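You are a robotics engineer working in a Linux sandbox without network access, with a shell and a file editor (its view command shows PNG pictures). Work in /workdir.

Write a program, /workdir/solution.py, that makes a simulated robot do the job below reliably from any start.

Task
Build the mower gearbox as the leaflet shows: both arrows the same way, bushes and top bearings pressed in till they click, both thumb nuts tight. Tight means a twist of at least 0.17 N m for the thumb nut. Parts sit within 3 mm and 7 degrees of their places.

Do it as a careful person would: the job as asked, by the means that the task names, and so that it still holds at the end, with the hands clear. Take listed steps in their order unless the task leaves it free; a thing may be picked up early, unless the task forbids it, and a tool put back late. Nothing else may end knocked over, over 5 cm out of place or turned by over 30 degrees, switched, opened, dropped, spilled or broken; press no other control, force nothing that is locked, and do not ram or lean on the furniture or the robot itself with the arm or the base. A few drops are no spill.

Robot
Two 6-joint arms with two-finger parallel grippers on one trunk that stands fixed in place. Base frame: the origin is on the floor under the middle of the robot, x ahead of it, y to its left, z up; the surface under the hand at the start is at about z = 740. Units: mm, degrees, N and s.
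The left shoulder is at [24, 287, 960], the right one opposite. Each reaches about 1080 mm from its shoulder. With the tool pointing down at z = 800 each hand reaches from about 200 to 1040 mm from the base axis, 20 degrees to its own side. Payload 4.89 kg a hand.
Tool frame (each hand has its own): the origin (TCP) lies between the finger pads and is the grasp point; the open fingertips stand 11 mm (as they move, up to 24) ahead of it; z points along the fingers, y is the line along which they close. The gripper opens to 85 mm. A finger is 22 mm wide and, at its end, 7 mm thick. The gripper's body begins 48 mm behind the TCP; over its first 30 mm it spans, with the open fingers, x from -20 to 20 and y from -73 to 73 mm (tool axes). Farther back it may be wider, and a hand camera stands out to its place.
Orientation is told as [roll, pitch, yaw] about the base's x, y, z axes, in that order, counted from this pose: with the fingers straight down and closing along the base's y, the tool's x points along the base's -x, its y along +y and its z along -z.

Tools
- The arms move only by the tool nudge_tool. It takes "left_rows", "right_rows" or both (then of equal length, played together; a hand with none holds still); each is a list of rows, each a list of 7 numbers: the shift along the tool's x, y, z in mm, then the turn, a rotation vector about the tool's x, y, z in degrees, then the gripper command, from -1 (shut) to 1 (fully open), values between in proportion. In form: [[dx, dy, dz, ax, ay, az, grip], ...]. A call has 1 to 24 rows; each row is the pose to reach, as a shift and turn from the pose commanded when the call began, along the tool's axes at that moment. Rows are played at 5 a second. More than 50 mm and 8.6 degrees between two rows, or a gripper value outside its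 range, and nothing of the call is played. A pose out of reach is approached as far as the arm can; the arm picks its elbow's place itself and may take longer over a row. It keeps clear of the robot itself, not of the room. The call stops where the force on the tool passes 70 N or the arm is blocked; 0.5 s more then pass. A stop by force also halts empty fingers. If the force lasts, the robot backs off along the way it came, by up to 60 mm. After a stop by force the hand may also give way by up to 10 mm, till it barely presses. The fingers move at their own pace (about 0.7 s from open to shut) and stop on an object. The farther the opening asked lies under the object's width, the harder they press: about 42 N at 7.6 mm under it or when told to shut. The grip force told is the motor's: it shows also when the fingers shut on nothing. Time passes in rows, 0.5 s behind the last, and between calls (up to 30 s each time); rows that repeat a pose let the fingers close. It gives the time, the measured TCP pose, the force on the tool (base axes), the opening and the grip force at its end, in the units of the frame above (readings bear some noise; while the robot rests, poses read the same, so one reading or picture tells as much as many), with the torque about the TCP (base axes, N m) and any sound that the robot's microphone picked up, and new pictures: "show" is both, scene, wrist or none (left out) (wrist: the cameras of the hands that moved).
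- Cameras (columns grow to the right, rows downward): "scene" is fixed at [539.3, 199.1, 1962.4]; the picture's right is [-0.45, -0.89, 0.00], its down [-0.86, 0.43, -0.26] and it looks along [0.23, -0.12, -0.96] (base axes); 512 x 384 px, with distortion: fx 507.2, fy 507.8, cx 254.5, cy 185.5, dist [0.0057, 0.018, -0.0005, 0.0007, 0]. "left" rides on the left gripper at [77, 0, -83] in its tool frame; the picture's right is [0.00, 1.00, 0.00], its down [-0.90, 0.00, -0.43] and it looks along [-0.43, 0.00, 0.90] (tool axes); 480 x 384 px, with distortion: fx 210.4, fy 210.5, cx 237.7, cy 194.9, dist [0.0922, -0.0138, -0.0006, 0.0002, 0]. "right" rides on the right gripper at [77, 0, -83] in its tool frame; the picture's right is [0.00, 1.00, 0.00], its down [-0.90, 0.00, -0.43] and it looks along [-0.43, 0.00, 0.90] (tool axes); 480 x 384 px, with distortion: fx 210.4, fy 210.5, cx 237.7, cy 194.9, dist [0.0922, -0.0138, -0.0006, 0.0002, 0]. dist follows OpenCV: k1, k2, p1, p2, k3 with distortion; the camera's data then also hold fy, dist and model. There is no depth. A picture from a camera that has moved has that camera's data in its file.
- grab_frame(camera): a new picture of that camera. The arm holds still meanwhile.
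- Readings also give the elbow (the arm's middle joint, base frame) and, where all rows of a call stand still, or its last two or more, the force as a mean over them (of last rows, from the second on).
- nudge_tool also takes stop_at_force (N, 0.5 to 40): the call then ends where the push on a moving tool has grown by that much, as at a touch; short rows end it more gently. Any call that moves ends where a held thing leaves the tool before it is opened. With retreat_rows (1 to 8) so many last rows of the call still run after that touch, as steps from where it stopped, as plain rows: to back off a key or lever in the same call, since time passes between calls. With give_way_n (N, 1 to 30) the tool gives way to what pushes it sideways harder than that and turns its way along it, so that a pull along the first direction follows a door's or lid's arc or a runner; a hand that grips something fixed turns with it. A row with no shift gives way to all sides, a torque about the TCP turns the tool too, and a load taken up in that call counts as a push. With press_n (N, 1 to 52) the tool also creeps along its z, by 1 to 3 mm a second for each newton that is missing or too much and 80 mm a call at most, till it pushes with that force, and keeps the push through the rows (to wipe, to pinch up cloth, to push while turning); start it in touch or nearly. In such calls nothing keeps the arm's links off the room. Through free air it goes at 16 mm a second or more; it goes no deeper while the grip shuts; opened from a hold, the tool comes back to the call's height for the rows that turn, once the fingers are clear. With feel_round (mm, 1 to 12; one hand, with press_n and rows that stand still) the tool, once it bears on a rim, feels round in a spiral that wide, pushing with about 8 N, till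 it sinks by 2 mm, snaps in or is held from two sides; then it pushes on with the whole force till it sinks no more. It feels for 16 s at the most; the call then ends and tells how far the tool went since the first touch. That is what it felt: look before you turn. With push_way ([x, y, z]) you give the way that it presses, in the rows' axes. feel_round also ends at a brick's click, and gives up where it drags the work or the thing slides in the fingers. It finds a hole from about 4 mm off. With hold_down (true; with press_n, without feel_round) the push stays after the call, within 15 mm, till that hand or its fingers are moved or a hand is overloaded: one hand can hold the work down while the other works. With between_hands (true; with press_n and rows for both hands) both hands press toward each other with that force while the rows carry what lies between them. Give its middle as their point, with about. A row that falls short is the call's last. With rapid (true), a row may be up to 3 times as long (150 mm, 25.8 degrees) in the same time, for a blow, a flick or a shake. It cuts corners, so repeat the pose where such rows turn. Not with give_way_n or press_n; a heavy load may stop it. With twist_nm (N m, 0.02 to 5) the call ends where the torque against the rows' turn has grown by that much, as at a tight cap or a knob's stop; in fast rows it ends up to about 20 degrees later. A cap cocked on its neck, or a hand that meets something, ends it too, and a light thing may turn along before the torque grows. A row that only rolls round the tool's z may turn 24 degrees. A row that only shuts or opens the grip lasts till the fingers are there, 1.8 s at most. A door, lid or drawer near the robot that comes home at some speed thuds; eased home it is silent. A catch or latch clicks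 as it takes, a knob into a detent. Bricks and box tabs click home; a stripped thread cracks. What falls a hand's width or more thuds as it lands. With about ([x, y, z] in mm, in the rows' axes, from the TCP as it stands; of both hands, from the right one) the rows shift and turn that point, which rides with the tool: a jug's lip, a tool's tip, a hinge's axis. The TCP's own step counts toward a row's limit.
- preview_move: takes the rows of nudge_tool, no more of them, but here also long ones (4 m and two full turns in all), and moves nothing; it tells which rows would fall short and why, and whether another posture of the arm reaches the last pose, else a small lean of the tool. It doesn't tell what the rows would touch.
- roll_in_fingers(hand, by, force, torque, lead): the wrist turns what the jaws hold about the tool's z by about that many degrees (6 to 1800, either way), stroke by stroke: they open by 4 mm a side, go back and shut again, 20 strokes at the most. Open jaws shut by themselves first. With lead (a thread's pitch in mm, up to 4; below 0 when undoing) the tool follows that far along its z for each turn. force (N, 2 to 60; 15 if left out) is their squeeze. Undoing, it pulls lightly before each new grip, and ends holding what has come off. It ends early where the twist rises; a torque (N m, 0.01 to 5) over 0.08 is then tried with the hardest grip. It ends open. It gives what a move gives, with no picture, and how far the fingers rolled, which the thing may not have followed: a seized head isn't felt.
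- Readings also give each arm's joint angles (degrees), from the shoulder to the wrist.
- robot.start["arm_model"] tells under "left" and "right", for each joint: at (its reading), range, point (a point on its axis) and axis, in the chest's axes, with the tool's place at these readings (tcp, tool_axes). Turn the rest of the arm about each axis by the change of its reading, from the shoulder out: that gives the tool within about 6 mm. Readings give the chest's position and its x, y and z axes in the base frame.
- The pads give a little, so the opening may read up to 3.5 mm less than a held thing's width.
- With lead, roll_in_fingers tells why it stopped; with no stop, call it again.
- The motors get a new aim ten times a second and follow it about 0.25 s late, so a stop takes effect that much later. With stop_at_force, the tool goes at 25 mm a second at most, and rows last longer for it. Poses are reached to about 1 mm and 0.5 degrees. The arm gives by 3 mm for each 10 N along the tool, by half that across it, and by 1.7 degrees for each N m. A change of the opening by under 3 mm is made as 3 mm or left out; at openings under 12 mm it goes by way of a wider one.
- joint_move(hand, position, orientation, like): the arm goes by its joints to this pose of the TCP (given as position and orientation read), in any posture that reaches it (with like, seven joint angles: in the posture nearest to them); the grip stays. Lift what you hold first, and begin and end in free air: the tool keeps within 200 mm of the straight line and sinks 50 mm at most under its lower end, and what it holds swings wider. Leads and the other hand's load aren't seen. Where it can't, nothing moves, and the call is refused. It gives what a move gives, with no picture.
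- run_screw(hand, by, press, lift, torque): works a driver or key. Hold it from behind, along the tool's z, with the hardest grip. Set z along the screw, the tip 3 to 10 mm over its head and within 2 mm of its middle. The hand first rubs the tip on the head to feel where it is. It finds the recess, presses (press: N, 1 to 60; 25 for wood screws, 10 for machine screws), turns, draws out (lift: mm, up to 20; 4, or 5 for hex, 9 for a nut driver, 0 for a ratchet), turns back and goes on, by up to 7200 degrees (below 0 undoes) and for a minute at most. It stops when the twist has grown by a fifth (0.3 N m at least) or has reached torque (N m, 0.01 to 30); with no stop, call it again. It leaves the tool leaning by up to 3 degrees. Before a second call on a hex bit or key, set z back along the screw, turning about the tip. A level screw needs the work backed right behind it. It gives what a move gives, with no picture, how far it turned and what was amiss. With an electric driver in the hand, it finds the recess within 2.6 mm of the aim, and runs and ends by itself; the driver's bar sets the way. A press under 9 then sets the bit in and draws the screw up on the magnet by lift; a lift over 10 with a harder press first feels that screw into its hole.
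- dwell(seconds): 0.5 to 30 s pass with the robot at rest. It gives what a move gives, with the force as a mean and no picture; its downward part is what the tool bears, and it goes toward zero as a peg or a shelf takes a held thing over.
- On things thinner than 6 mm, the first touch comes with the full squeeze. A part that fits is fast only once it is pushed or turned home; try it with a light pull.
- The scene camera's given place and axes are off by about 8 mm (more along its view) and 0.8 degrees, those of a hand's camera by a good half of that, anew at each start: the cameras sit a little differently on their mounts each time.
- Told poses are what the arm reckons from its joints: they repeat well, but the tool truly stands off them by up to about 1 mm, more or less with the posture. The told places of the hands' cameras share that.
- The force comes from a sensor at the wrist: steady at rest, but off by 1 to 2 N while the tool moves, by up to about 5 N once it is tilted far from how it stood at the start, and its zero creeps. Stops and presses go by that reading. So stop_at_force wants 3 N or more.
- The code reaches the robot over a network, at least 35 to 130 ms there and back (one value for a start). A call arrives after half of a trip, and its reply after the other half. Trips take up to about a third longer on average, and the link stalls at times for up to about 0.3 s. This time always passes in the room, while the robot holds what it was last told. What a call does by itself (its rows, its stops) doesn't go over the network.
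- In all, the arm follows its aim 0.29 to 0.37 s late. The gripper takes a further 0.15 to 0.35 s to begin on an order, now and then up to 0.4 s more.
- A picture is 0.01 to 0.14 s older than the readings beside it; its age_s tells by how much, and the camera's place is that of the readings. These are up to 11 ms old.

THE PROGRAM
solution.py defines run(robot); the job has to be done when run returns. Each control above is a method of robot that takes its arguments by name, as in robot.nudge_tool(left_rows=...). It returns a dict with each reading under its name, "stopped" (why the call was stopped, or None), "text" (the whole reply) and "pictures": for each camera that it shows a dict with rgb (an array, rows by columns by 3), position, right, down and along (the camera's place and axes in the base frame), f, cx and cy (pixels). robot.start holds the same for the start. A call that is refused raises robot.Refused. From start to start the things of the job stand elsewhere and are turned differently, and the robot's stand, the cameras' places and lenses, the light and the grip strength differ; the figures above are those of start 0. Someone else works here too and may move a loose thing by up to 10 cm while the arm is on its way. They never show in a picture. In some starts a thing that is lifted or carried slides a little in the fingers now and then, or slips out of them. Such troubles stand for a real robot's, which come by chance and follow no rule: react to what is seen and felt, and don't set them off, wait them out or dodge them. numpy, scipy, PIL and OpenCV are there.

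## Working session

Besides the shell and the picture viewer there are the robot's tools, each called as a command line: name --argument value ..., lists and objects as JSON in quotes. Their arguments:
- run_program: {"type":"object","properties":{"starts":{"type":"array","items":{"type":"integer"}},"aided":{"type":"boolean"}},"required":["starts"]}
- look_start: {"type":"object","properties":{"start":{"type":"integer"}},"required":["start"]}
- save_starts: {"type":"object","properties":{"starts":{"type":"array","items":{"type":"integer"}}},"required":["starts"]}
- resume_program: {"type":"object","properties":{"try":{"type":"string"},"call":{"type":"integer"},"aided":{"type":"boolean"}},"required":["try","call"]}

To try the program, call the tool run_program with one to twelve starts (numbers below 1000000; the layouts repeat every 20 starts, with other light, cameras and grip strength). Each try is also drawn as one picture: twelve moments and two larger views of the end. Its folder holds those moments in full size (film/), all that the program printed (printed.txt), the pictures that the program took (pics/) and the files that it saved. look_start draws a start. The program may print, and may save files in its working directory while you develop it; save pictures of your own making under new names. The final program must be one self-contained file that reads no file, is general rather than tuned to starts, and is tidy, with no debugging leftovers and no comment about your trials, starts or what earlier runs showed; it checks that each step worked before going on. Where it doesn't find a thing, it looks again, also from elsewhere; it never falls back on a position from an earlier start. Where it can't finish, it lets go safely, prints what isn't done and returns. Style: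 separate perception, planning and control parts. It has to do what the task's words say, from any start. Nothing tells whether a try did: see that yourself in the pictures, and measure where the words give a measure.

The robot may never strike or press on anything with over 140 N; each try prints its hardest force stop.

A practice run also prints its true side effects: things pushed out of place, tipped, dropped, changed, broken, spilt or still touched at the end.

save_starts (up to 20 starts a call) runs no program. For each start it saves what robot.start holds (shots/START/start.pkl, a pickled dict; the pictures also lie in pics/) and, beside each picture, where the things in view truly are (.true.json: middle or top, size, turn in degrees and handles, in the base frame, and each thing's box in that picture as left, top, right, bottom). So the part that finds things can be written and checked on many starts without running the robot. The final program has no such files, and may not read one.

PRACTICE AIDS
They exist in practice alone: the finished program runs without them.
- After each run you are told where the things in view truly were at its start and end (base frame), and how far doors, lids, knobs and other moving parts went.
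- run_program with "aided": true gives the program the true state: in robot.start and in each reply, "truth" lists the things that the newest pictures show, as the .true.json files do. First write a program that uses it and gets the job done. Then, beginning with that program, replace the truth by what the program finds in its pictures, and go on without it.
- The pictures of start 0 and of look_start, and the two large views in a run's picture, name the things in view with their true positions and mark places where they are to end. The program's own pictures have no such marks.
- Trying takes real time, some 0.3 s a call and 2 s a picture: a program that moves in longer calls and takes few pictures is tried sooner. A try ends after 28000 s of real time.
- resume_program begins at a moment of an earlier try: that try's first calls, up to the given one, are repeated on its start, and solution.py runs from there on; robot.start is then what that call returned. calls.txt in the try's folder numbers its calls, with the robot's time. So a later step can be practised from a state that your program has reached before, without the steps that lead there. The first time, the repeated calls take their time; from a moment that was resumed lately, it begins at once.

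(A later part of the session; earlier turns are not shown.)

```bash
cd /workdir; cat src/30_arm.py src/32_crew.py src/38_scout.py
```

```text
# ----------------------------------------------------------------------------------------------
# Control: one arm
# ----------------------------------------------------------------------------------------------

class Setback(Exception):
    """A step went wrong in a way that another attempt may mend."""


class Unfinished(Exception):
    """The job cannot go on."""


class Arm:
    """Moves one arm. It keeps track of the pose last commanded, from which the robot counts each call's rows."""

    def __init__(self, robot, side, sounds):
        self.robot, self.side, self.sounds = robot, side, sounds
        self.outward = 1 if side == 'left' else -1
        self.reach = Reach(robot.start['arm_model'][side], np.array(robot.start['chest position']))
        self.camera = Camera()
        self.opening, self.hold, self.parked = FULL_OPENING, None, False
        self.read(robot.start)
        self.aim_where_it_is()

    def read(self, reply):
        self.stopped = reply.get('stopped') or ''
        self.position = np.array(reply[f'{self.side}_position'], float)
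        self.axes = Rotation.from_euler('xyz', reply[f'{self.side}_orientation'], degrees=True).as_matrix() @ TOOL_DOWN
        self.force = np.array(reply[f'{self.side}_wrist_force'], float)
        self.width = reply[f'{self.side}_grip_width']
        self.sounds += re.findall(r'heard: (.*)', reply.get('text', ''))

    def call(self, control, **arguments):
        self.parked = False
        try:
            self.read(getattr(self.robot, control)(**arguments))
        except self.robot.Refused as refusal:
            raise Setback(f'the robot refused a move: {refusal}') from None

    def aim_where_it_is(self):
        self.aim, self.arrivals = (self.position, self.axes), 1

    def refine_aim(self, pose):
        """Averages out what is left of the doubt about the commanded pose since the last stop."""
        self.arrivals = min(self.arrivals + 1, 8)
        turn = Rotation.from_matrix(self.axes @ pose.axes.T).as_rotvec() / self.arrivals
        self.aim = pose.position + (self.position - pose.position) / self.arrivals, Rotation.from_rotvec(turn).as_matrix() @ pose.axes

    @property
    def pose(self):
        place, axes = self.aim
        yaw = np.degrees(np.arctan2(-axes[0, 1], axes[1, 1]))
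        return self.reach.unwound(Pose(place, yaw, np.degrees(np.arctan2(axes[:, 2] @ heading(yaw), -axes[2, 2]))))

    @property
    def held_foot(self):
        return self.position + self.axes @ self.hold.middle - self.hold.kind.depth(self.hold.lean) * UP

    @property
    def tips_z(self):
        return self.position[2] - fingertip_lead(self.width)

    def row(self, pose):
        place, axes = self.aim
        turn = Rotation.from_matrix(axes.T @ pose.axes).as_rotvec(degrees=True)
        return [float(value) for value in (*axes.T @ (pose.position - place), *turn, 2 * self.opening / FULL_OPENING - 1)]

    def follow(self, poses, **options):
        """Plays the poses as rows and tells whether the last was reached."""
        for first in range(0, len(poses), 24):
            chunk = poses[first:first + 24]
            self.call('nudge_tool', **{f'{self.side}_rows': [self.row(pose) for pose in chunk]}, **options)
            halted = self.stopped and 'hold nothing' not in self.stopped
            if halted or 'press_n' in options or np.linalg.norm(self.position - chunk[-1].position) > 4:
                self.aim_where_it_is()
                return False
            self.refine_aim(chunk[-1])
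        return True

    def move(self, goal, step=25.0, **options):
        """Goes straight to a pose. A push that ends on the way counts as a lost load, so the move is taken up again."""
        for _ in range(3):
            arrived = self.follow(line(self.pose, self.reach.unwound(goal), step), **options)
            if arrived or 'left the tool' not in self.stopped:
                break
        return arrived

    def rise(self, height, step=15.0, **options):
        return self.move(self.reach.nearest(self.pose.raised(height)), step, **options)

    def set_opening(self, opening):
        self.opening = float(np.clip(opening, 0, FULL_OPENING))
        self.follow([self.pose] * 2)

    def look(self):
        picture = self.robot.grab_frame(camera=self.side)['pictures'][self.side]
        return View(picture, self.camera, self.position, self.axes, self.width)


# ----------------------------------------------------------------------------------------------
# Control: handling things
# ----------------------------------------------------------------------------------------------

TOUCH = 4.0
PRESS_OPENING = 13.5
NUT_TORQUE = 0.26


def descent(start, end, careful, fast=4.5):
    """Falling heights from start to end, close together round the careful ones."""
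    heights = [max(start, end + 0.1)]
    while heights[-1] > end:
        ahead = min((heights[-1] - height for height in careful if heights[-1] > height - 3), default=99)
        heights.append(max(heights[-1] - np.clip(ahead - 2, 1.0, fast), end))
    return heights[1:]


class Crew:
    """Both arms among the things on the bench. One works while the other stands aside."""

    def __init__(self, robot, scene):
        self.scene, self.sounds = scene, []
        self.arms = [Arm(robot, side, self.sounds) for side in ('left', 'right')]

    def heard(self, sound):
        """Whether the microphone has picked up this sound since it was last asked for."""
        count = len(self.sounds)
        self.sounds[:] = [each for each in self.sounds if sound not in each]
        return len(self.sounds) < count

    def travel(self, arm, goal, opening=None):
        opening = arm.opening if opening is None or arm.hold else opening
        for _ in range(3):
            openings = [arm.hold.width] if arm.hold else [arm.opening, opening]
            legs = plan_route(arm.reach, arm.pose, goal, openings, self.scene.obstacles(), arm.hold)
            if legs is None:
                raise Setback(f'the {arm.side} arm finds no clear way')
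            up, across, down = (leg + leg[-1:] for leg in legs)
            if opening != arm.opening:
                if not arm.follow(up, rapid=True):
                    continue
                arm.opening, up = opening, []
            arrived = arm.follow(up + across + down, rapid=True)
            self.check_hold(arm)
            if arrived:
                return
        raise Setback(f'the {arm.side} arm is held up on its way')

    def park(self, arm):
        if not arm.parked:
            self.travel(arm, Pose(np.array([560.0, 520.0 * arm.outward, 1000.0])))
            arm.parked = True

    def go(self, arm, goal, opening=None):
        for other in self.arms:
            if other is not arm:
                self.park(other)
        self.travel(arm, goal, opening)

    def look_from(self, arm, pose, opening=None):
        self.go(arm, pose, opening)
        return arm.look()

    def check_hold(self, arm):
        hold = arm.hold
        if hold and 'left the tool' in arm.stopped:
            arm.follow([arm.pose] * 4)
        if hold and abs(arm.width - hold.width) > 3.5:
            self.scene.lose(hold.kind, arm.held_foot, arm.pose.yaw)
            self.let_go(arm, hold.opening, 20)
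            raise Setback(f'the {hold.kind.name} has slipped out of the fingers')

    def close_on(self, arm, hold, foot, yaw):
        """Comes down round a thing and shuts the fingers on it."""
        pose = hold.pose(foot, yaw)
        self.go(arm, pose.raised(hold.hover), hold.opening)
        if abs(arm.width - hold.opening) > 3:
            arm.set_opening(hold.opening)
        if not arm.move(pose, 3.5, stop_at_force=5):
            if np.linalg.norm(arm.position - pose.position) > 2.5:
                tips = [arm.position + arm.axes @ [0, side * (arm.width / 2 + 4), fingertip_lead(arm.width)] for side in (-1, 1)]
                self.scene.felt[:] = tips
                arm.move(pose.raised(hold.hover), 15)
                raise Setback('the fingers met something on their way down')
            arm.move(pose.at_height(arm.position[2] + 0.6))
        arm.set_opening(0)
        if not -hold.slack < arm.width - hold.width < 2.5:
            self.let_go(arm, hold.opening, hold.hover)
            raise Setback(f'the fingers did not find the {hold.kind.name}')

    def pick(self, arm, hold, foot, yaw):
        self.close_on(arm, hold, foot, yaw)
        middle = arm.axes.T @ (foot + hold.kind.depth(hold.lean) * UP - arm.position)
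        arm.hold = replace(hold, width=arm.width, middle=middle * [1, 0, 1])

    def lift(self, arm):
        hold, start = arm.hold, arm.pose
        lifted = arm.rise(34, 6, stop_at_force=20)
        self.check_hold(arm)
        if not lifted and arm.position[2] < start.position[2] + 25:
            arm.move(start, 4, stop_at_force=TOUCH)
            self.scene.lose(hold.kind, arm.held_foot, arm.pose.yaw)
            self.let_go(arm, hold.opening, hold.hover)
            raise Setback(f'the {hold.kind.name} is caught on something')

    def let_go(self, arm, opening, rise):
        arm.hold = None
        arm.set_opening(opening)
        arm.rise(rise)

    def lower(self, arm, place, yaw, end, careful):
        """Lowers the load over a place till it touches or its foot is at the height end. Gives the height reached."""
        start = arm.held_foot[2] - place[2]
        poses = [arm.hold.pose(place + height * UP, yaw) for height in descent(start, end, careful)]
        if not arm.follow(poses, stop_at_force=TOUCH + (arm.hold.kind is COVER)):
            self.check_hold(arm)
            arm.move(arm.hold.pose(np.r_[place[:2], arm.held_foot[2] + 0.3], yaw))
        self.check_hold(arm)
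        return arm.held_foot[2] - place[2]

    def set_down(self, arm, spot, yaw):
        hold = arm.hold
        self.go(arm, hold.pose(spot + 34 * UP, yaw))
        height = self.lower(arm, spot, yaw, -3.5, [0])
        if height > 6 + 6 * len(self.scene.felt):
            self.scene.felt.append(spot + height * UP)
            arm.rise(20)
            raise Setback(f'something is in the way where the {hold.kind.name} was to stand')
        self.let_go(arm, hold.opening, hold.hover)

    def feel_round(self, arm):
        """Lets a part that bears on a rim find its way in."""
        arm.follow([arm.pose] * 2, press_n=8, feel_round=4, push_way=[float(value) for value in -arm.axes[2]])
        self.check_hold(arm)

    def insert(self, arm, seat, base, yaw):
        """Lowers the part in the hand into its seat. Tells whether it was felt to arrive, rather than just to be well in."""
        hold, place = arm.hold, base.point(seat.along)
        rest = THREAD_START if seat.kind is NUT else seat.height + 1.5 * seat.snaps
        gates = seat.entries + (seat.teeth,) * bool(seat.teeth)
        over = hold.pose(place + (gates[0] + 10) * UP, yaw)
        self.go(arm, over)
        free, turned, easings, feelings = arm.force, yaw, 3, 1 + (seat.kind is not COVER)
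        swings = [8, -8, 16, -16, 4, -4, 12, -12]
        while (height := self.lower(arm, place, turned, rest - 1.8, (*gates, rest))) > rest + 2.3:
            push = (arm.force - free) * [1, 1, 0]
            if np.linalg.norm(push) > 1.6 and easings:
                place, easings = place + 0.2 * push, easings - 1
            elif height < gates[-1] - 5:
                return False
            elif height < seat.teeth + 4 and swings:
                arm.move(hold.pose(place + (height + 1.5) * UP, turned))
                turned = yaw + swings.pop(0)
                arm.move(hold.pose(place + (height + 1.5) * UP, turned))
            elif feelings and height > seat.teeth + 4:
                self.feel_round(arm)
                place, feelings = np.r_[arm.held_foot[:2], place[2]], feelings - 1
            else:
                arm.move(arm.pose.at_height(over.position[2]), 5)
                self.check_hold(arm)
                raise Setback(f'the {seat.kind.name} does not go into its place')
        return True

    def bear_on(self, arm, top, yaw):
        """Sets the nearly shut fingers on a part's top, a shaft between them. Gives how far over top they touch."""
        def tips_at(height):
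            return Pose(top + (height + fingertip_lead(PRESS_OPENING)) * UP, yaw)

        self.go(arm, tips_at(36), 32)
        if arm.move(tips_at(14), 6, stop_at_force=TOUCH):
            arm.set_opening(PRESS_OPENING)
            arm.follow([tips_at(height) for height in descent(14, -3.5, [1], 2.5)], stop_at_force=TOUCH)
        return arm.tips_z - top[2]

    def press(self, arm, forces):
        """Pushes down harder step by step till something snaps in. Tells whether it did."""
        for force in forces:
            arm.follow([arm.pose] * 6, press_n=force)
            if self.heard('snap'):
                return True
        return False

    def withdraw(self, arm):
        arm.rise(4)
        arm.set_opening(32)
        arm.rise(32)

    def screw_down(self, arm):
        """Turns the nut between the fingers down its stud. Tells whether it got tight."""
        arm.hold = None
        for _ in range(5):
            arm.call('roll_in_fingers', hand=arm.side, by=1800, force=15, torque=NUT_TORQUE, lead=THREAD_PITCH)
            arm.aim_where_it_is()
            arm.opening = arm.width
            if 'twist' in arm.stopped or arm.tips_z < BENCH_Z + NUT_SEATS[0].height + 1:
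                break
        return 'rose to the torque' in arm.stopped

    def slide(self, frame, grasp, shift):
        """Draws the base or the cover over the bench. Gives the frame where it should be then."""
        arm, hold = grasp.arm, grasp.hold
        self.close_on(arm, hold, frame.point(grasp.along), grasp.yaw)
        start = arm.pose
        arm.follow(line(start, start.moved(shift), 5), stop_at_force=18)
        shift = (arm.position - start.position) * [1, 1, 0]
        self.let_go(arm, hold.opening, 30)
        return frame.moved(shift)


# ----------------------------------------------------------------------------------------------
# Control: looking
# ----------------------------------------------------------------------------------------------

SURVEY_SHIFTS = ((0, 0), (40, -80), (-35, 60))


class Scout:
    """Looks for things with the hands' cameras and keeps the scene up to date."""

    def __init__(self, crew):
        self.crew, self.scene, self.arms = crew, crew.scene, crew.arms
        self.shifts, self.measured_by = itertools.cycle(SURVEY_SHIFTS), None

    def survey(self):
        """Pictures of the whole bench, from other places each time."""
        shift, views = next(self.shifts), []
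        for arm in self.arms[::-1]:
            own = [self.crew.look_from(arm, pose, FULL_OPENING) for pose in survey_poses(arm, shift)]
            if not arm.camera.wood.any():
                learn_wood(own)
            views += own
        return views

    def views_round(self, point, close=False):
        return [self.crew.look_from(arm, pose, FULL_OPENING) for arm, pose in plan_overviews(self.arms, point, self.scene.obstacles(), close)]

    def widening_looks(self, place):
        """Sets of pictures: first of a place, then of the whole bench."""
        for look in (partial(self.views_round, place + 20 * UP), self.survey) * 2:
            if views := look():
                yield views

    def take_stock(self):
        """Finds the base, learns the cameras' mounts on it, and then finds everything else."""
        scene, views = self.scene, self.survey()
        base = find_body(views, base_outline, greyness, 12, BASE_HALF, (-12.0, -6.0, 0.0, 6.0, 12.0))
        if base is None:
            raise Setback('the base is not in sight')
        for arm in self.arms:
            own = [self.crew.look_from(arm, pose) for pose in calibration_poses(arm, np.r_[base.point(BODY_MIDDLE)[:2], BENCH_Z + DECK_TOP])]
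            base = calibrate(own, base)
            if base is None:
                raise Setback(f'the {arm.side} camera gives no steady place for the base')
            views += own
        for view in views:
            view.mount(view.camera.error)
        scene.base, scene.leaflet = base, find_leaflet(views, base)
        self.add_missing(views)
        for _ in range(2):
            if scene.missing() or not scene.cover or not scene.rack:
                self.add_missing(self.survey())

    def add_missing(self, views):
        scene = self.scene
        scene.cover = scene.cover or find_body(views, cover_outline, redness, COVER_SHOULDER, COVER_HALF)
        if not scene.rack and (rack := find_rack(views)):
            scene.rack = rack
            scene.loose += [Part(seat.kind, rack.point(x, 0, RACK_FLOOR)) for x, seat in zip(RACK_HOLES, SHAFT_SEATS)]
        scene.add_missing(find_rings(views))

    def confirm_part(self, part, grasp):
        """Measures a standing part from close by, and takes in what has changed round it."""
        view = self.crew.look_from(grasp.arm, grasp.look, grasp.hold.opening)
        foot = locate_part(view, part.kind, part.foot, 8)
        if foot is None:
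            self.scene.doubted.append(part)
            raise Setback(f'the {part.kind.name} is not where it was')
        part.foot = foot
        self.scene.note_moved(find_rings([view]))

    def measure(self, body, arm, pose, opening=None):
        """Measures the base or the cover with this arm's camera."""
        scene, view = self.scene, self.crew.look_from(arm, pose, opening)
        frame = track_body(view, *((scene.gearbox_outline, scene.base) if body is BASE else (cover_outline, scene.cover)))
        if frame is None:
            scene.doubted.append(body)
            raise Setback(f'the {body.name} is not where it was')
        setattr(scene, body.name, frame)
        if body is BASE:
            self.measured_by = arm
        return frame

    def settle_doubts(self):
        """Finds again whatever has been missed or dropped."""
        doubted = self.scene.doubted
        while doubted:
            thing = doubted[0]
            self.search_part(thing) if isinstance(thing, Part) else self.search_body(thing)
            doubted[:] = [other for other in doubted if other is not thing]

    def search_body(self, body):
        scene = self.scene
        if body is COVER:
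            signs = cover_outline, redness, COVER_SHOULDER, COVER_HALF, (0.0, 9.0, 18.0)
        elif scene.covered:
            signs = scene.gearbox_outline, redness, DECK_TOP + COVER_SHOULDER, COVER_HALF
        else:
            signs = scene.gearbox_outline, greyness, 12, BASE_HALF
        last = getattr(scene, body.name) or scene.base
        for views in self.widening_looks(last.place):
            if frame := find_body(views, *signs):
                raised = frame.place[2] > BENCH_Z + 4
                setattr(scene, body.name, frame if raised else Frame(np.r_[frame.place[:2], BENCH_Z], frame.yaw))
                self.measured_by = None
                return
        raise Unfinished(f'the {body.name} cannot be found')

    def search_part(self, part):
        """Finds a part that may have moved or fallen over, and how it lies."""
        scene, last = self.scene, part.foot
        ground = scene.ground(part)
        for views in self.widening_looks(last):
            for guess in find_strays(views, part.kind, last, ground)[:3]:
                part.become(guess.part)
                if found := examine(self.views_round(part.middle, close=True), part, ground):
                    return part.become(found)
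        scene.loose.remove(part)
        raise Unfinished(f'the {part.kind.name} cannot be found')
```

```bash
cd /workdir; cat src/40_job.py dev/log.py dev/b.sh
```

```text
# ----------------------------------------------------------------------------------------------
# The job
# ----------------------------------------------------------------------------------------------

class Job:
    """The leaflet's steps, each tried again where it goes wrong."""

    def __init__(self, robot):
        self.scene = Scene()
        self.crew = Crew(robot, self.scene)
        self.arms = self.crew.arms
        self.scout = Scout(self.crew)
        self.unproven, self.second_looks, self.cover_home = set(), set(), None

    def steps(self):
        def building_in(seats):
            return [(seat.kind.name, partial(self.build_in, seat)) for seat in seats]

        return ([('stock-taking', self.scout.take_stock), ('base', self.place_base)]
                + building_in(BUSH_SEATS + DOWEL_SEATS + SHAFT_SEATS + GEAR_SEATS)
                + [('check of the bushes', self.reseat_bushes), ('cover', self.mount_cover)]
                + building_in(NUT_SEATS + BEARING_SEATS + [PULLEY_SEAT]))

    def attempt(self, name, step):
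        self.scene.felt.clear()
        for _ in range(12):
            try:
                self.free_hands()
                self.scout.settle_doubts()
                return step()
            except Setback as setback:
                print(f'{name}: {setback}')
        raise Unfinished('it went wrong too often')

    def free_hands(self):
        for arm in self.arms:
            if arm.hold and arm.hold.kind is COVER:
                cover, yaw = self.cover_home
                self.crew.set_down(arm, cover.point(BODY_MIDDLE), yaw)
                self.scene.cover = cover
            elif arm.hold:
                self.set_aside(arm, doubt=True)

    def set_aside(self, arm, banned=None, doubt=False):
        """Sets the part in the hand on a free spot. With doubt, it is looked at again before it is used."""
        hold = arm.hold
        takers = self.arms if banned else builders(self.arms, self.scene.base, 20) or self.arms
        place = plan_set_down(arm, self.scene, takers, banned) or plan_set_down(arm, self.scene, self.arms)
        if place is None:
            raise Unfinished(f'there is no room to set the {hold.kind.name} down')
        self.crew.set_down(arm, *place)
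        self.scene.loose.append(Part(hold.kind, *place, hold.lean))
        self.scene.doubted += self.scene.loose[-1:] * doubt

    def take(self, part, grasp):
        scene = self.scene
        if grasp.look:
            self.scout.confirm_part(part, grasp)
            if room_to_descend(grasp.arm.reach, grasp.hold, part.foot, grasp.yaw, scene.obstacles(part)) < 2:
                raise Setback(f'something stands in the way of the {part.kind.name}')
        scene.doubted.append(part)
        self.crew.pick(grasp.arm, grasp.hold, part.foot, grasp.yaw)
        scene.doubted.remove(part)
        scene.loose.remove(part)
        scene.felt.clear()
        self.crew.lift(grasp.arm)

    def shift(self, part, banned=None):
        """Moves a part to a free place in good reach, and turns it towards upright if it has fallen over."""
        kind, obstacles = part.kind, self.scene.obstacles(part)
        if part.tilt:
            grasp = plan_turn(self.arms, part, obstacles)
        else:
            heights = (3.5,) * (kind in RINGS and not kind.cores) + (kind.grip_height,)
            grasp = plan_grasp(self.arms, part, [upright_hold(kind, tilt, height) for tilt in TILTS for height in heights], obstacles)
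        if grasp is None:
            return self.make_room(part)
        self.take(part, grasp)
        grasp.arm.hold = grasp.arm.hold.turned(grasp.turn)
        self.set_aside(grasp.arm, banned, doubt=bool(part.tilt))

    def make_room(self, part):
        """Moves away a neighbour that keeps the fingers from a part."""
        if self.scene.felt:
            return self.scene.felt.clear()
        for other in sorted(self.scene.loose, key=lambda other: apart(other.foot, part.foot)):
            holds = [upright_hold(other.kind, tilt) for tilt in TILTS]
            if other is not part and apart(other.foot, part.foot) < 130 and not other.tilt:
                if grasp := plan_grasp(self.arms, other, holds, self.scene.obstacles(other)):
                    self.take(other, grasp)
                    return self.set_aside(grasp.arm, lambda spots, _: np.linalg.norm(spots - part.foot, axis=1) < 150)
        self.scene.doubted.append(part)
        raise Setback(f'there is no way to take the {part.kind.name}')

    def fetch(self, seat):
        """Takes a part for this seat in such a way that it can be put in. Gives the arm that holds it."""
        kind, scene = seat.kind, self.scene
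        holds = [upright_hold(kind, tilt) for tilt in TILTS if kind in SHAFTS or abs(tilt) <= STEEPEST_MOUNT * (kind is not NUT)]
        for _ in range(6):
            if not any(part.kind is kind for part in scene.loose):
                scene.lose(kind, scene.base.place)
            self.scout.settle_doubts()
            parts = sorted((part for part in scene.loose if part.kind is kind), key=lambda part: not part.tilt)
            grasps = {part: plan_grasp(self.arms, part, holds, scene.obstacles(part), lambda arm, hold: plan_mount(arm.reach, scene, seat, hold))
                      for part in parts if not parts[0].tilt}
            if grasp := cheapest(grasps.values()):
                self.take(next(part for part in parts if grasps[part] is grasp), grasp)
                return grasp.arm
            self.shift(parts[0])
        raise Setback(f'the {kind.name} is not yet ready to be taken')

    def build_in(self, seat):
        if seat not in self.scene.filled:
            self.mount(seat)
        if seat.snaps:
            self.press_home(seat)
        elif seat.kind is NUT:
            self.check_nut(seat)
        elif seat in self.unproven and seat.kind.radius > PRESS_OPENING / 2:
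            self.check_seated(seat)

    def mount(self, seat):
        arm = self.fetch(seat)
        hold, plan = arm.hold, plan_mount(arm.reach, self.scene, seat, arm.hold)
        if plan is None:
            raise Setback(f'there is no way to put the {seat.kind.name} in')
        yaw, look = plan
        self.crew.heard('snap')
        proven = self.crew.insert(arm, seat, self.scout.measure(BASE, arm, look), yaw)
        self.scene.filled.append(seat)
        if seat.kind is NUT:
            proven = self.crew.screw_down(arm)
        self.unproven = self.unproven - {seat} if proven else self.unproven | {seat}
        self.crew.let_go(arm, hold.opening, hold.hover)

    def take_back(self, seat, reason):
        """Gives a part up as built in, so that it is looked for and put in anew."""
        self.scene.filled.remove(seat)
        self.scene.lose(seat.kind, self.scene.in_seat(seat).foot)
        raise Setback(f'the {seat.kind.name} {reason}')

    def bear_on(self, seat):
        """Sets the fingers on a part that is built in. Gives the arm, and how far the part stands over its place."""
        plan = plan_press(sorted(self.arms, key=lambda arm: arm.parked), self.scene, seat)
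        if plan is None:
            self.place_base()
            raise Setback(f'the {seat.kind.name} is out of reach')
        arm, yaw, look = plan
        if arm is not self.scout.measured_by:
            self.scout.measure(BASE, arm, look, 32)
        return arm, self.crew.bear_on(arm, self.scene.base.point(seat.along, 0, seat.height + seat.kind.height), yaw)

    def press_home(self, seat):
        arm, proud = self.bear_on(seat)
        snapped = -2 < proud < 7 and (self.crew.heard('snap') or self.crew.press(arm, (22, 32, 42, 50)))
        self.crew.withdraw(arm)
        if not snapped:
            self.doubt_seat(seat, 'did not click')

    def check_seated(self, seat):
        arm, proud = self.bear_on(seat)
        self.crew.withdraw(arm)
        if abs(proud) > 2:
            self.doubt_seat(seat, 'is not down in its place')

    def doubt_seat(self, seat, reason):
        """Has the gearbox measured again; if that has been done for this part already, the part is taken out."""
        if seat in self.second_looks:
            self.second_looks.remove(seat)
            self.take_back(seat, reason)
        self.second_looks.add(seat)
        self.scout.measured_by = None
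        raise Setback(f'the {seat.kind.name} {reason}')

    def check_nut(self, seat):
        """Feels whether a thumb nut is down on the cover, and turns it on if it is not or did not get tight."""
        arm, proud = self.bear_on(seat)
        self.crew.withdraw(arm)
        if proud < -2:
            self.doubt_seat(seat, 'is not on its stud')
        if proud > 2 or seat in self.unproven:
            hold = upright_hold(NUT, 0)
            self.crew.close_on(arm, hold, self.scene.in_seat(seat).foot + proud * UP, arm.pose.yaw)
            self.unproven = self.unproven - {seat} if self.crew.screw_down(arm) else self.unproven | {seat}
            self.crew.let_go(arm, hold.opening, hold.hover)
            raise Setback('a thumb nut needed more turns')

    def reseat_bushes(self):
        """If a bush was heard to come loose under the gears, presses on their hubs till each is home."""
        if any('pop' in sound for sound in self.crew.sounds):
            for seat in GEAR_SEATS[1:]:
                arm, proud = self.bear_on(seat)
                if -2 < proud < 5:
                    self.crew.press(arm, (22, 32, 42))
                self.crew.withdraw(arm)

    def bring_nearer(self, body, half, alongs, suits):
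        """Slides the base or the cover to a place that suits, or clears the way for that."""
        scene, frame = self.scene, getattr(self.scene, body.name)
        rings = [part for part in scene.loose if part.kind in RINGS]
        studs = [frame.world(STUD_POINTS)] * (body is BASE)
        for shift, blocking in plan_slides(frame, half, suits, scene.obstacles(body, *rings), rings)[:40]:
            others = scene.obstacles(body, *blocking)

            def usable(arm, hold, foot, yaw):
                return all(room_to_descend(arm.reach, hold, foot + share * shift, yaw, others) >= 5 for share in np.linspace(1, 0.1, 10))

            if grasp := plan_body_grasp(self.arms, body, frame, alongs, 40, np.concatenate([others] + studs), usable):
                break
        else:
            return
        for part in blocking:
            self.scout.settle_doubts()
            self.shift(part, lambda spots, radius: swept_gap(spots, frame, half, shift) < radius + 26)
        if not blocking:
            measured = self.scout.measure(body, grasp.arm, grasp.look, grasp.hold.opening)
            if apart(measured.place, frame.place) < 6:
                grasp.yaw += measured.yaw - frame.yaw
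                setattr(scene, body.name, self.crew.slide(measured, grasp, shift))
                self.scout.measure(body, grasp.arm, grasp.look.moved(shift))

    def place_base(self):
        """Brings the base where both arms can work on it upright, or else one of them."""
        for wanted, _ in itertools.product((2, 1), range(6)):
            if len(builders(self.arms, self.scene.base, 22)) >= wanted:
                return
            self.bring_nearer(BASE, BASE_HALF, BODY_MIDDLE + np.arange(-54, 55, 18), lambda base: len(builders(self.arms, base, 30)) >= wanted)
        raise Unfinished('the base cannot be brought within reach')

    def mount_cover(self):
        scene, crew = self.scene, self.crew

        def reaches_seat(arm, hold, cover, yaw):
            pose = hold.pose(scene.base.point(BODY_MIDDLE, 0, DECK_TOP), yaw + scene.base.yaw - cover.yaw)
            return arm.reach.holds(pose) and arm.reach.holds(pose.raised(96))

        def suits(cover):
            hold = upright_hold(COVER, 0)
            return any(arm.reach.holds(hold.pose(cover.point(BODY_MIDDLE, 0, 34), yaw), 30) and reaches_seat(arm, hold, cover, yaw)
                       for arm in self.arms for yaw in (cover.yaw, cover.yaw + 180))

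        if not scene.cover:
            self.scout.search_body(COVER)
        for _ in range(5):
            grasp = plan_body_grasp(self.arms, COVER, scene.cover, [BODY_MIDDLE], 16, scene.obstacles(COVER),
                                    lambda arm, hold, _, yaw: reaches_seat(arm, hold, scene.cover, yaw))
            if grasp:
                break
            self.bring_nearer(COVER, COVER_HALF, BODY_MIDDLE + np.arange(-72, 73, 18), suits)
        else:
            raise Unfinished('the cover cannot be brought within reach')
        arm, hold, turn = grasp.arm, grasp.hold, grasp.yaw - scene.cover.yaw
        look = plan_look(arm.reach, scene.base.point(BODY_MIDDLE, 0, DECK_TOP), scene.base.yaw + turn, hold.tilt,
                         (215, 240, 270), hold.opening, scene.obstacles(), slants=(0, 8, 16, 24))
        on_base = apart(scene.cover.place, scene.base.place) < 6
        base = scene.base if on_base or not look else self.scout.measure(BASE, arm, look[1], hold.opening)
        cover = self.scout.measure(COVER, arm, grasp.look, hold.opening)
        crew.pick(arm, hold, cover.point(BODY_MIDDLE), cover.yaw + turn)
        scene.cover, self.cover_home = None, (cover, cover.yaw + turn)
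        crew.lift(arm)
        if not crew.insert(arm, COVER_SEAT, base, base.yaw + turn):
            arm.rise(96, 6)
            raise Setback('the cover does not go right down')
        scene.covered = True
        crew.let_go(arm, hold.opening, 30)

    def finish(self):
        """Sets down whatever is still held and takes the hands clear."""
        for action in [self.free_hands] * 2 + [partial(self.crew.park, arm) for arm in self.arms]:
            try:
                action()
            except (Setback, Unfinished) as trouble:
                print(f'clearing up: {trouble}')


def run(robot):
    job = Job(robot)
    steps = job.steps()
    for done, (name, step) in enumerate(steps):
        try:
            job.attempt(name, step)
        except Unfinished as reason:
            print(f'Stopped at the {name}: {reason}. Not done: {", ".join(name for name, _ in steps[done:])}.')
            break
    else:
        print('The gearbox is built.')
    job.finish()


import pickle, time, traceback
np.set_printoptions(suppress=True, precision=2, linewidth=200, legacy='1.25')
LOG, NOTES, CLOCK, CALLS, TAG, TRUTH = [], open('notes.txt', 'w'), [0.0], [0], [None], [None]
def note(*a): print(f'[{CALLS[0]} {CLOCK[0]:.0f}]', *a, file=NOTES, flush=True)
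_print = print
def print(*a, **k):
    _print(*a, **k)
    if 'file' not in k: note('PRINT', *a)
def show(p): return p and f'{p.kind.name} {p.foot.round(1)} yaw {p.yaw:.0f} tilt {p.tilt:.0f}'
def _logged(self):
    r = self.robot.grab_frame(camera=self.side); CALLS[0] += 1; TRUTH[0] = r.get('truth')
    v = View(r['pictures'][self.side], self.camera, self.position, self.axes, self.width)
    LOG.append(dict(call=CALLS[0], side=self.side, pic={**r['pictures'][self.side], 'rgb': cv2.imencode('.png', np.asarray(r['pictures'][self.side]['rgb']))[1]}, truth=r.get('truth'), position=self.position, axes=self.axes, width=self.width, error=self.camera.error, wood=self.camera.wood,
                    hold=self.hold and (self.hold.kind.name, self.hold.middle, self.hold.tilt), step=STEP[0], tag=TAG[0]))
    if self.hold and r.get('truth'):
        t = [t for t in r['truth'] if self.hold.kind.name in t['name']]
        if t:
            t = min(t, key=lambda t: np.linalg.norm(np.array(t['centre']) - self.held_foot))
            off = (np.array(t['centre']) - self.held_foot - self.hold.kind.height / 2 * UP) @ attitude(self.pose.yaw)
            if np.linalg.norm(off) < 20: note('   truth in hand', t['name'], off, 'tilt', t['tilt'], 'SLID' * bool(np.linalg.norm(off) > 2.2 or t['tilt'] > 2))
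    return v
Arm.look = _logged
STEP = ['']
_call = Arm.call
def _called(self, control, **kw):
    f = getattr(self.robot, control)
    class R:
        Refused = self.robot.Refused
    def g(**kw):
        r = f(**kw); CALLS[0] += 1; CLOCK[0] = r['clock']; self.reply = r
        heard = re.findall(r'heard: (.*)', r['text'])
        if heard or (r['stopped'] and 'as was asked' not in r['stopped']) or 'feel_round' in kw or control != 'nudge_tool':
            note('   !!', self.side, control, r[self.side + '_position'], r[self.side + '_wrist_force'], r[self.side + '_grip_width'], heard, (r['stopped'] or '').replace('; the commanded pose is now the measured one', '')[:130], re.findall(r'fingers rolled.*', r['text']))
        return r
    real, self.robot = self.robot, R
    setattr(R, control, g)
    try: _call(self, control, **kw)
    finally: self.robot = real
Arm.call = _called
def traced(owner, name, tell):
    f = owner[name] if isinstance(owner, dict) else getattr(owner, name)
    def g(*a, **k):
        r = f(*a, **k)
        try: note(*tell(r, *a, **k))
        except Exception as e: note('trace fail', name, e)
        return r
    if isinstance(owner, dict): owner[name] = g
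    else: setattr(owner, name, g)
def truth_near(kind, p):
    t = [t for t in TRUTH[0] or [] if kind.name in t['name']]
    t = t and min(t, key=lambda t: apart(t['centre'], p))
    return t and (t['centre'], t['tilt'])
traced(globals(), 'locate_part', lambda r, v, kind, guess, *a: ('  locate', kind.name, r, 'moved', r is not None and r - guess))
traced(globals(), 'find_strays', lambda r, v, kind, last, g: ('  strays', kind.name, len(v), 'last', last, [(show(s.part), round(s.agreement, 2), round(s.score, 1)) for s in r[:3]]))
traced(globals(), 'examine', lambda r, v, guess, g: ('  examined', len(v), show(r), 'truth', truth_near(guess.kind, guess.foot)))
_lb = locate_body
def locate_body(views, o, guess, spread=4.0, swing=2.0, heights=(0.0,)):
    r = _lb(views, o, guess, spread, swing, heights)
    if len(heights) == 1 and STEP[0] != 'stock-taking': note('  body', r[0].place, round(r[0].yaw, 2), 'moved', r[0].place - guess.place, round(r[0].yaw - guess.yaw, 2), round(r[1].share, 2), r[1].count)
    return r
traced(globals(), 'calibrate', lambda r, views, g: ('calibrated', r, views[0].camera.error))
traced(Crew, 'pick', lambda r, c, arm, hold, foot, yaw: ('  picked', arm.side, hold.kind.name, 'yaw', round(yaw), 'tilt', hold.tilt, 'lean', round(hold.lean), 'w', arm.width, arm.force, 'tips', round(arm.hold.tips, 1)))
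traced(Crew, 'lower', lambda r, c, arm, place, yaw, end, *a: ('  lowered', round(r, 1), 'end', round(end, 1), 'yaw', round(yaw), 'F', arm.force, 'w', arm.width))
traced(Crew, 'bear_on', lambda r, c, arm, *a: ('  bears', round(r, 2), 'F', arm.force, 'w', arm.width))
traced(Crew, 'press', lambda r, c, arm, *a: ('  pressed', r, round(arm.tips_z - BENCH_Z, 2), 'F', arm.force, 'w', arm.width))
traced(Crew, 'slide', lambda r, c, frame, grasp, shift: ('  slid', grasp.arm.side, shift, 'along', grasp.along, 'tilt', grasp.hold.tilt, r))
traced(Crew, 'set_down', lambda r, c, arm, spot, yaw: ('  set down', spot, round(yaw), round(arm.pose.tilt)))
traced(Scout, 'add_missing', lambda r, s, views: ('  noted', len(views), 'missing', [k.name for k in s.scene.missing()], 'cover', s.scene.cover, 'rack', s.scene.rack, 'leaflet', s.scene.leaflet, [(p.kind.name, p.foot[:2].round().tolist()) for p in s.scene.loose]))
def save_state(self, name=None):
    sc = self.scene; fr = lambda f: f and (f.place, f.yaw)
    state = dict(scene=dict(base=fr(sc.base), cover=fr(sc.cover), rack=fr(sc.rack), leaflet=sc.leaflet, covered=sc.covered),
                 loose=[(p.kind.name, p.foot, p.yaw, p.tilt) for p in sc.loose], filled=len(sc.filled), step=STEP[0], call=CALLS[0],
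                 arms=[(a.camera.error, a.camera.wood, a.opening, a.parked) for a in self.arms])
    STATES.append(state)
STATES = []
_attempt = Job.attempt
def _attempted(self, name, step):
    STEP[0] = name; note('STEP', name, 'cpu', round(time.process_time())); JOB[0] = self
    save_state(self)
    if STOP_AT and name == STOP_AT: raise Unfinished('dev stop')
    return _attempt(self, name, step)
Job.attempt = _attempted
_sp = Scout.search_part
def _searched(self, part):
    save_state(JOB[0]); STATES[-1]['search'] = (part.kind.name, part.foot, self.scene.loose.index(part))
    return _sp(self, part)
Scout.search_part = _searched
JOB = [None]
STOP_AT = None
MAIN = [run]
def run(robot):
    try: MAIN[0](robot)
    except Exception: print(traceback.format_exc()[-900:])
    finally:
        print('clock', CLOCK[0], 'cpu', round(time.process_time()))
        pickle.dump(LOG, open('log.pkl', 'wb')); pickle.dump(STATES, open('states.pkl', 'wb'))
#!/bin/bash
# b.sh [dev file or ''] [python line] : solution = src + dev/log.py + file + line
cd /workdir; cat src/*.py dev/log.py $1 > solution.py; echo "$2" >> solution.py; python3 -m py_compile solution.py
```

```bash
cd /workdir; for f in d0 d4 d6 d7 d8 drop per; do echo "## $f"; cat dev/$f.py; done; ls runs | tail -30
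```

```text
## d0
exec(open('/workdir/dev/per.py').read())
KINDS={k.name:k for k in RINGS+SHAFTS}
def scene_of(st):
    fr=lambda f: f and Frame(*f); s=st['scene']
    sc=Scene(base=fr(s['base']),cover=fr(s['cover']),rack=fr(s['rack']),leaflet=s['leaflet'],covered=s['covered'])
    sc.loose=[Part(KINDS[n],f,y,t) for n,f,y,t in st['loose']]; sc.filled=SEATS[:st['filled']]
    return sc
def drops(runs):
    for run in runs:
        vs,cams=load2(run)
        for st in pickle.load(open(f'/workdir/runs/{run}/states.pkl','rb')):
            if 'search' not in st: continue
            n=st.get('n')
            if n is None:
                later=[v for v in vs if v.call>st['call'] and v.tag]
                if not later: continue
                n=later[0].tag[0]
            wide=[v for v in vs if v.tag and v.tag[0]==n and v.tag[2]=='wide']; close=[v for v in vs if v.tag and v.tag[0]==n and v.tag[2]=='close']
            yield run,n,st,wide,close
RUNS=['022_start%d'%s for s in (1,3,8,9,11,15)]
if __name__=='__main__' and sys.argv[0].endswith('d0.py'):
    ims=[]
    for run,n,st,wide,close in drops(RUNS):
        t=st.get('truth')
        print(run,n,st['search'][0],len(wide),len(close),t and t['tilt'])
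        if t and t['tilt'] and close and 'shaft' not in t['name']:
            for v in (close+close+close)[:3]: ims.append(draw(v,[],3,(t['centre'],25)))
    sheet(ims[:108],12)
## d4
exec(open('/workdir/dev/d0.py').read())
import os
os.environ['OMP_NUM_THREADS']='1'; cv2.setNumThreads(1)
ims=[]; sel=sys.argv[2:] 
for run,n,st,wide,close in drops([RUNS[int(c)] for c in sys.argv[1]]):
    t=st.get('truth'); kind=KINDS[st['search'][0]]
    if sel and not any(s in kind.name for s in sel): continue
    sc=scene_of(st); part=sc.loose[st['search'][2]]; g=sc.ground(part); t0=time.process_time()
    fs=find_strays(wide,kind,st['search'][1],g); t1=time.process_time()
    d=lambda s: f"{s.part.foot-[0,0,740]} y{s.part.yaw:.0f} t{s.part.tilt:.0f} a{s.agreement:.2f} s{s.score:.2f}"+(f" err {apart(s.part.foot,t['centre']):.1f}" if t else '')
    e=fs and examine(close or wide,fs[0].part,g)
    print(run[9:],n,kind.name,'T',t and t['tilt'],'|',fs and d(fs[0]),'| next',[round(float(s.score),2) for s in fs[1:3]],'| ex',len(close),e and d(e),f'{t1-t0:.1f}s',flush=True)
    if e:
        for v in (close or wide)[:2]:
            im=cv2.resize(draw(v,[e.part.outline(v.eye)],4,(e.part.middle,(25 if kind.radius<20 and kind not in SHAFTS else 55))),(150,150),interpolation=cv2.INTER_AREA); cv2.putText(im,f"{run[9:]}/{n}",(2,12),0,.45,(255,255,255)); ims.append(im)
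sheet(ims,12,f'/workdir/tmp/a{sys.argv[1]}.png')
## d6
exec(open('/workdir/dev/d0.py').read())
cv2.setNumThreads(1)
C={(r,n):(k,c,t) for r,n,k,c,t in pickle.load(open('/workdir/tmp/cases.pkl','rb'))}
def cases(names):
    for run,n,st,wide,close in drops(RUNS):
        if (run,n) in C and any(s in C[run,n][0] for s in names):
            k,c,t=C[run,n]; sc=scene_of(st); g=sc.ground(sc.loose[st['search'][2]])
            yield f'{run[9:]}/{n}',KINDS[k],c,t,wide,close,g
if sys.argv[0].endswith('d6.py'):
    ims=[]
    for name,kind,c,t,wide,close,g in cases(sys.argv[1:]):
        e=examine(close or wide,Part(kind,c*[1,1,0]+[0,0,740]),g)
        if e.part.tilt%180==0: continue
        for v in (close or wide):
            for o in ([],[e.part.outline(v.eye)]):
                im=draw(v,o,8,(e.part.middle,18)); cv2.putText(im,f"{name} {e.part.tilt:.0f} {e.agreement:.2f}",(2,12),0,.45,(255,255,255)); ims.append(im)
    sheet(ims[:42],6)
## d7
exec(open('/workdir/dev/d6.py').read())
out=[]
def parts_(views,part):
    e=c=0
    for v in views:
        o=part.outline(v.eye); e+=match(v,o,np.zeros((1,3)),0.8)[0]; c+=v.sees(o.points).sum()
    return e/len(views),c/len(views),np.mean([stands_out(v,part,np.zeros((1,3)))[0] for v in views])
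for name,kind,c,t,wide,close,g in cases(sys.argv[2:]):
    for vs,tag in ((wide,'w'),(close,'c')):
        if not vs: continue
        feet=g.under(c+level_grid(6,1.5)); m=feet.mean(0); rows=[]
        for tilt in kind.rests:
            S=sorted((weigh(vs,Part(kind,m,*w),feet-m,1.5) for w in ways_to_lie(kind) if w[1]==tilt),key=lambda s:-s.score)
            ch=[]
            for s in S:
                if all(s.part.axes[:,2]@o.axes[:,2]<0.7 for o in ch) and len(ch)<2: ch.append(s.part)
            for p in ch:
                p=settle(vs,p).part; rows.append((tilt,p.yaw,p.tilt,*parts_(vs,p)))
        out.append((name,kind.name,t,tag,rows))
pickle.dump(out,open(f'/workdir/tmp/b{sys.argv[1]}.pkl','wb'))
## d8
import pickle,numpy as np
R=pickle.load(open('/workdir/tmp/b1.pkl','rb'))+pickle.load(open('/workdir/tmp/b2.pkl','rb'))
for name,k,t,tag,rows in sorted(R,key=lambda r:(r[1],r[2] or 0)):
    n=max(r[4] for r in rows)
    sc=lambda r:(r[3]-.3*r[4])/n+r[5]
    rows=sorted(rows,key=lambda r:-sc(r)); b=rows[0]
    ax=lambda r:np.array([np.cos(np.radians(r[1]))*np.sin(np.radians(r[2])),np.sin(np.radians(r[1]))*np.sin(np.radians(r[2])),np.cos(np.radians(r[2]))])
    o=[r for r in rows if (abs if k in('dowel','spacer','thumb nut') else float)(ax(r)@ax(b))<.8][0]
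    print(f"{k[:9]:9} {name:5} {tag} T{t} | {b[2]:3.0f} e{b[3]/b[4]:.2f} n{b[4]:3.0f} c{b[5]:.2f} S{sc(b):.2f} | {o[2]:3.0f} e{o[3]/o[4]:.2f} n{o[4]:3.0f} c{o[5]:.2f} | m {sc(b)-sc(o):.2f}")
## drop

def gather(robot):
    job = Job(robot); scene, crew, scout = job.scene, job.crew, job.scout
    job.attempt('stock-taking', scout.take_stock)
    rng = np.random.default_rng(int(abs(robot.start['left_position'][0]) * 10 + abs(scene.base.place[1])))
    parts = list(scene.loose); rng.shuffle(parts)
    for n, part in enumerate(parts):
        kind = part.kind; STEP[0] = f'drop {kind.name}'; TAG[0] = None
        try:
            mode = rng.choice(['up', 'tilt', 'tilt'])
            holds = [upright_hold(kind, t) for t in ((30, 20, 0, -19, -28) if mode == 'tilt' else TILTS)]
            grasp = plan_grasp(job.arms, part, holds, scene.obstacles(part))
            if not grasp: continue
            job.take(part, grasp); arm = grasp.arm
            if mode == 'tilt':
                arm.hold = arm.hold.turned(arm.hold.tilt + rng.uniform(35, 52) if arm.hold.tilt >= 0 else arm.hold.tilt - 36)
            place = plan_set_down(arm, scene, job.arms)
            if not place: arm.hold = grasp.hold; job.set_aside(arm); continue
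            spot, yaw = place
            h = rng.uniform(34, 150) if mode == 'up' else rng.uniform(25, 70)
            if rng.random() < 0.12 and arm.reach.holds(arm.hold.pose(scene.base.point(0, 0, 120), yaw)):
                spot, h = scene.base.point(rng.uniform(-60, 60), rng.uniform(-15, 15)), 110
            crew.go(arm, arm.hold.pose(spot + h * UP, yaw)); lean = arm.hold.lean
            arm.hold = None; arm.set_opening(60); arm.rise(10); robot.dwell(seconds=2); CALLS[0] += 1
            stray = Part(kind, spot.copy()); scene.loose.append(stray)
            save_state(job); STATES[-1]['search'] = (kind.name, spot, len(scene.loose) - 1)
            TAG[0] = (n, kind.name, 'wide'); first = len(LOG)
            scout.views_round(spot + 20 * UP)
            ts = [t for e in LOG[first:] for t in e['truth'] or [] if kind.name in t['name'] and all(apart(t['centre'], p.foot) > 7 for p in scene.loose if p is not stray and p.kind is kind)]
            if not ts:
                note('DROP', kind.name, mode, round(lean), round(h), 'not seen'); scene.loose.remove(stray); continue
            t = min(ts[::-1], key=lambda t: apart(t['centre'], spot))
            note('DROP', kind.name, mode, 'lean', round(lean), 'h', round(h), 'went', round(apart(t['centre'], spot)), t)
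            stray.foot, stray.tilt = np.r_[t['centre'][:2], max(740, t['centre'][2] - kind.depth(t['tilt']))], t['tilt']
            STATES[-1]['truth'] = t; STATES[-1]['n'] = n
            TAG[0] = (n, kind.name, 'close')
            if t['centre'][2] > 700: scout.views_round(np.array(t['centre']), close=True)
            if kind in SHAFTS and t['tilt'] > 20: scene.felt += [stray.foot + d + 12 * UP for d in level_grid(40, 20)]; stray.tilt = 0; scene.loose.remove(stray); scene.loose.append(Part(DOWEL, stray.foot))
        except (Setback, Unfinished) as e:
            note('trouble', e)
            scene.doubted.clear()
            for arm in job.arms:
                if arm.hold: crew.let_go(arm, 60, 20)
    job.finish()
MAIN[0] = gather
## per
import glob,pickle,time,json,sys
src=''.join(open(f).read() for f in sorted(glob.glob('/workdir/src/*.py')))
exec(compile(src,'/workdir/tmp/all.py','exec')); open('/workdir/tmp/all.py','w').write(src)
np.set_printoptions(suppress=True, precision=2, linewidth=200)
def load(run):
    L=pickle.load(open(f'/workdir/runs/{run}/log.pkl','rb')); cams={'left':Camera(),'right':Camera()}; out=[]
    for t,c,r,last in L:
        if c=='scene': continue
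        R=Rotation.from_euler('xyz',last[c+'_orientation'],degrees=True).as_matrix()@TOOL_DOWN
        v=View(r['pictures'][c],cams[c],np.array(last[c+'_position']),R,last[c+'_grip_width']); v.tag=t; v.side=c; v.truth=r.get('truth'); out.append(v)
    return out,cams
def draw(v,outlines,f=2,box=None,mask=False):
    im=v.rgb[:,:,::-1].copy()
    if mask: im[v.clear<.5]=im[v.clear<.5]*0.6+np.array([100,0,0])
    im=cv2.resize(im,None,fx=f,fy=f,interpolation=cv2.INTER_CUBIC)
    for o in outlines:
        for u in v.project(o.points): cv2.circle(im,tuple(np.round((u+.5)*f*16-8).astype(int).tolist()),12,(0,255,0),-1,cv2.LINE_AA,4)
    if box is not None:
        c,r=box; c=v.project(np.array(c,float)); im=cv2.getRectSubPix(im,(int(2*r*f),int(2*r*f)),tuple((c*f).tolist()))
    return im
def sheet(ims,n,path='/workdir/tmp/a.png'):
    ims=list(ims); ims+=[ims[0]*0]*(-len(ims)%n); cv2.imwrite(path,np.vstack([np.hstack(ims[i:i+n]) for i in range(0,len(ims),n)]))
STARTS='21 22 23 24 25 26 29 30 32 33 36 39'.split()
def loadcal(s):
    vs,cams=load('020_start'+str(s)); c=pickle.load(open(f'/workdir/tmp/cal/{s}.pkl','rb'))
    for h in cams: cams[h].error,cams[h].wood=c[h][:2]
    for v in vs: v.mount(v.camera.error)
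    th={}
    for v in vs:
        for t in (v.truth or []): th[(t['name'],tuple(t['centre']))]=t
    for f in glob.glob(f'/workdir/shots/{int(s)%20}/pics/*.true.json'):
        for t in json.load(open(f))['things']: th[(t['name'],tuple(t['centre']))]=t
    return vs,cams,Frame(c['left'][2],c['left'][3]),list(th.values())
def load2(run):
    L=pickle.load(open(f'/workdir/runs/{run}/log.pkl','rb')); cams={'left':Camera(),'right':Camera()}; out=[]
    for e in L:
        c=cams[e['side']]; c.error,c.wood=e['error'],e['wood']
    for e in L:
        pic=dict(e['pic']); pic['rgb']=cv2.imdecode(pic['rgb'],1)
        v=View(pic,cams[e['side']],e['position'],e['axes'],e['width'])
        for k in ('call','side','truth','step','hold'): setattr(v,k,e[k])
        v.tag=e.get('tag'); out.append(v)
    return out,cams
020_start23
020_start24
020_start25
020_start26
020_start29
020_start30
020_start32
020_start33
020_start36
020_start39
021_start0
021_start1
021_start2
021_start3
021_start4
021_start5
021_start6
021_start7
022_start1
022_start11
022_start15
022_start3
022_start8
022_start9
023_start0
023_start1
023_start3
023_start4
023_start5
023_start6
```

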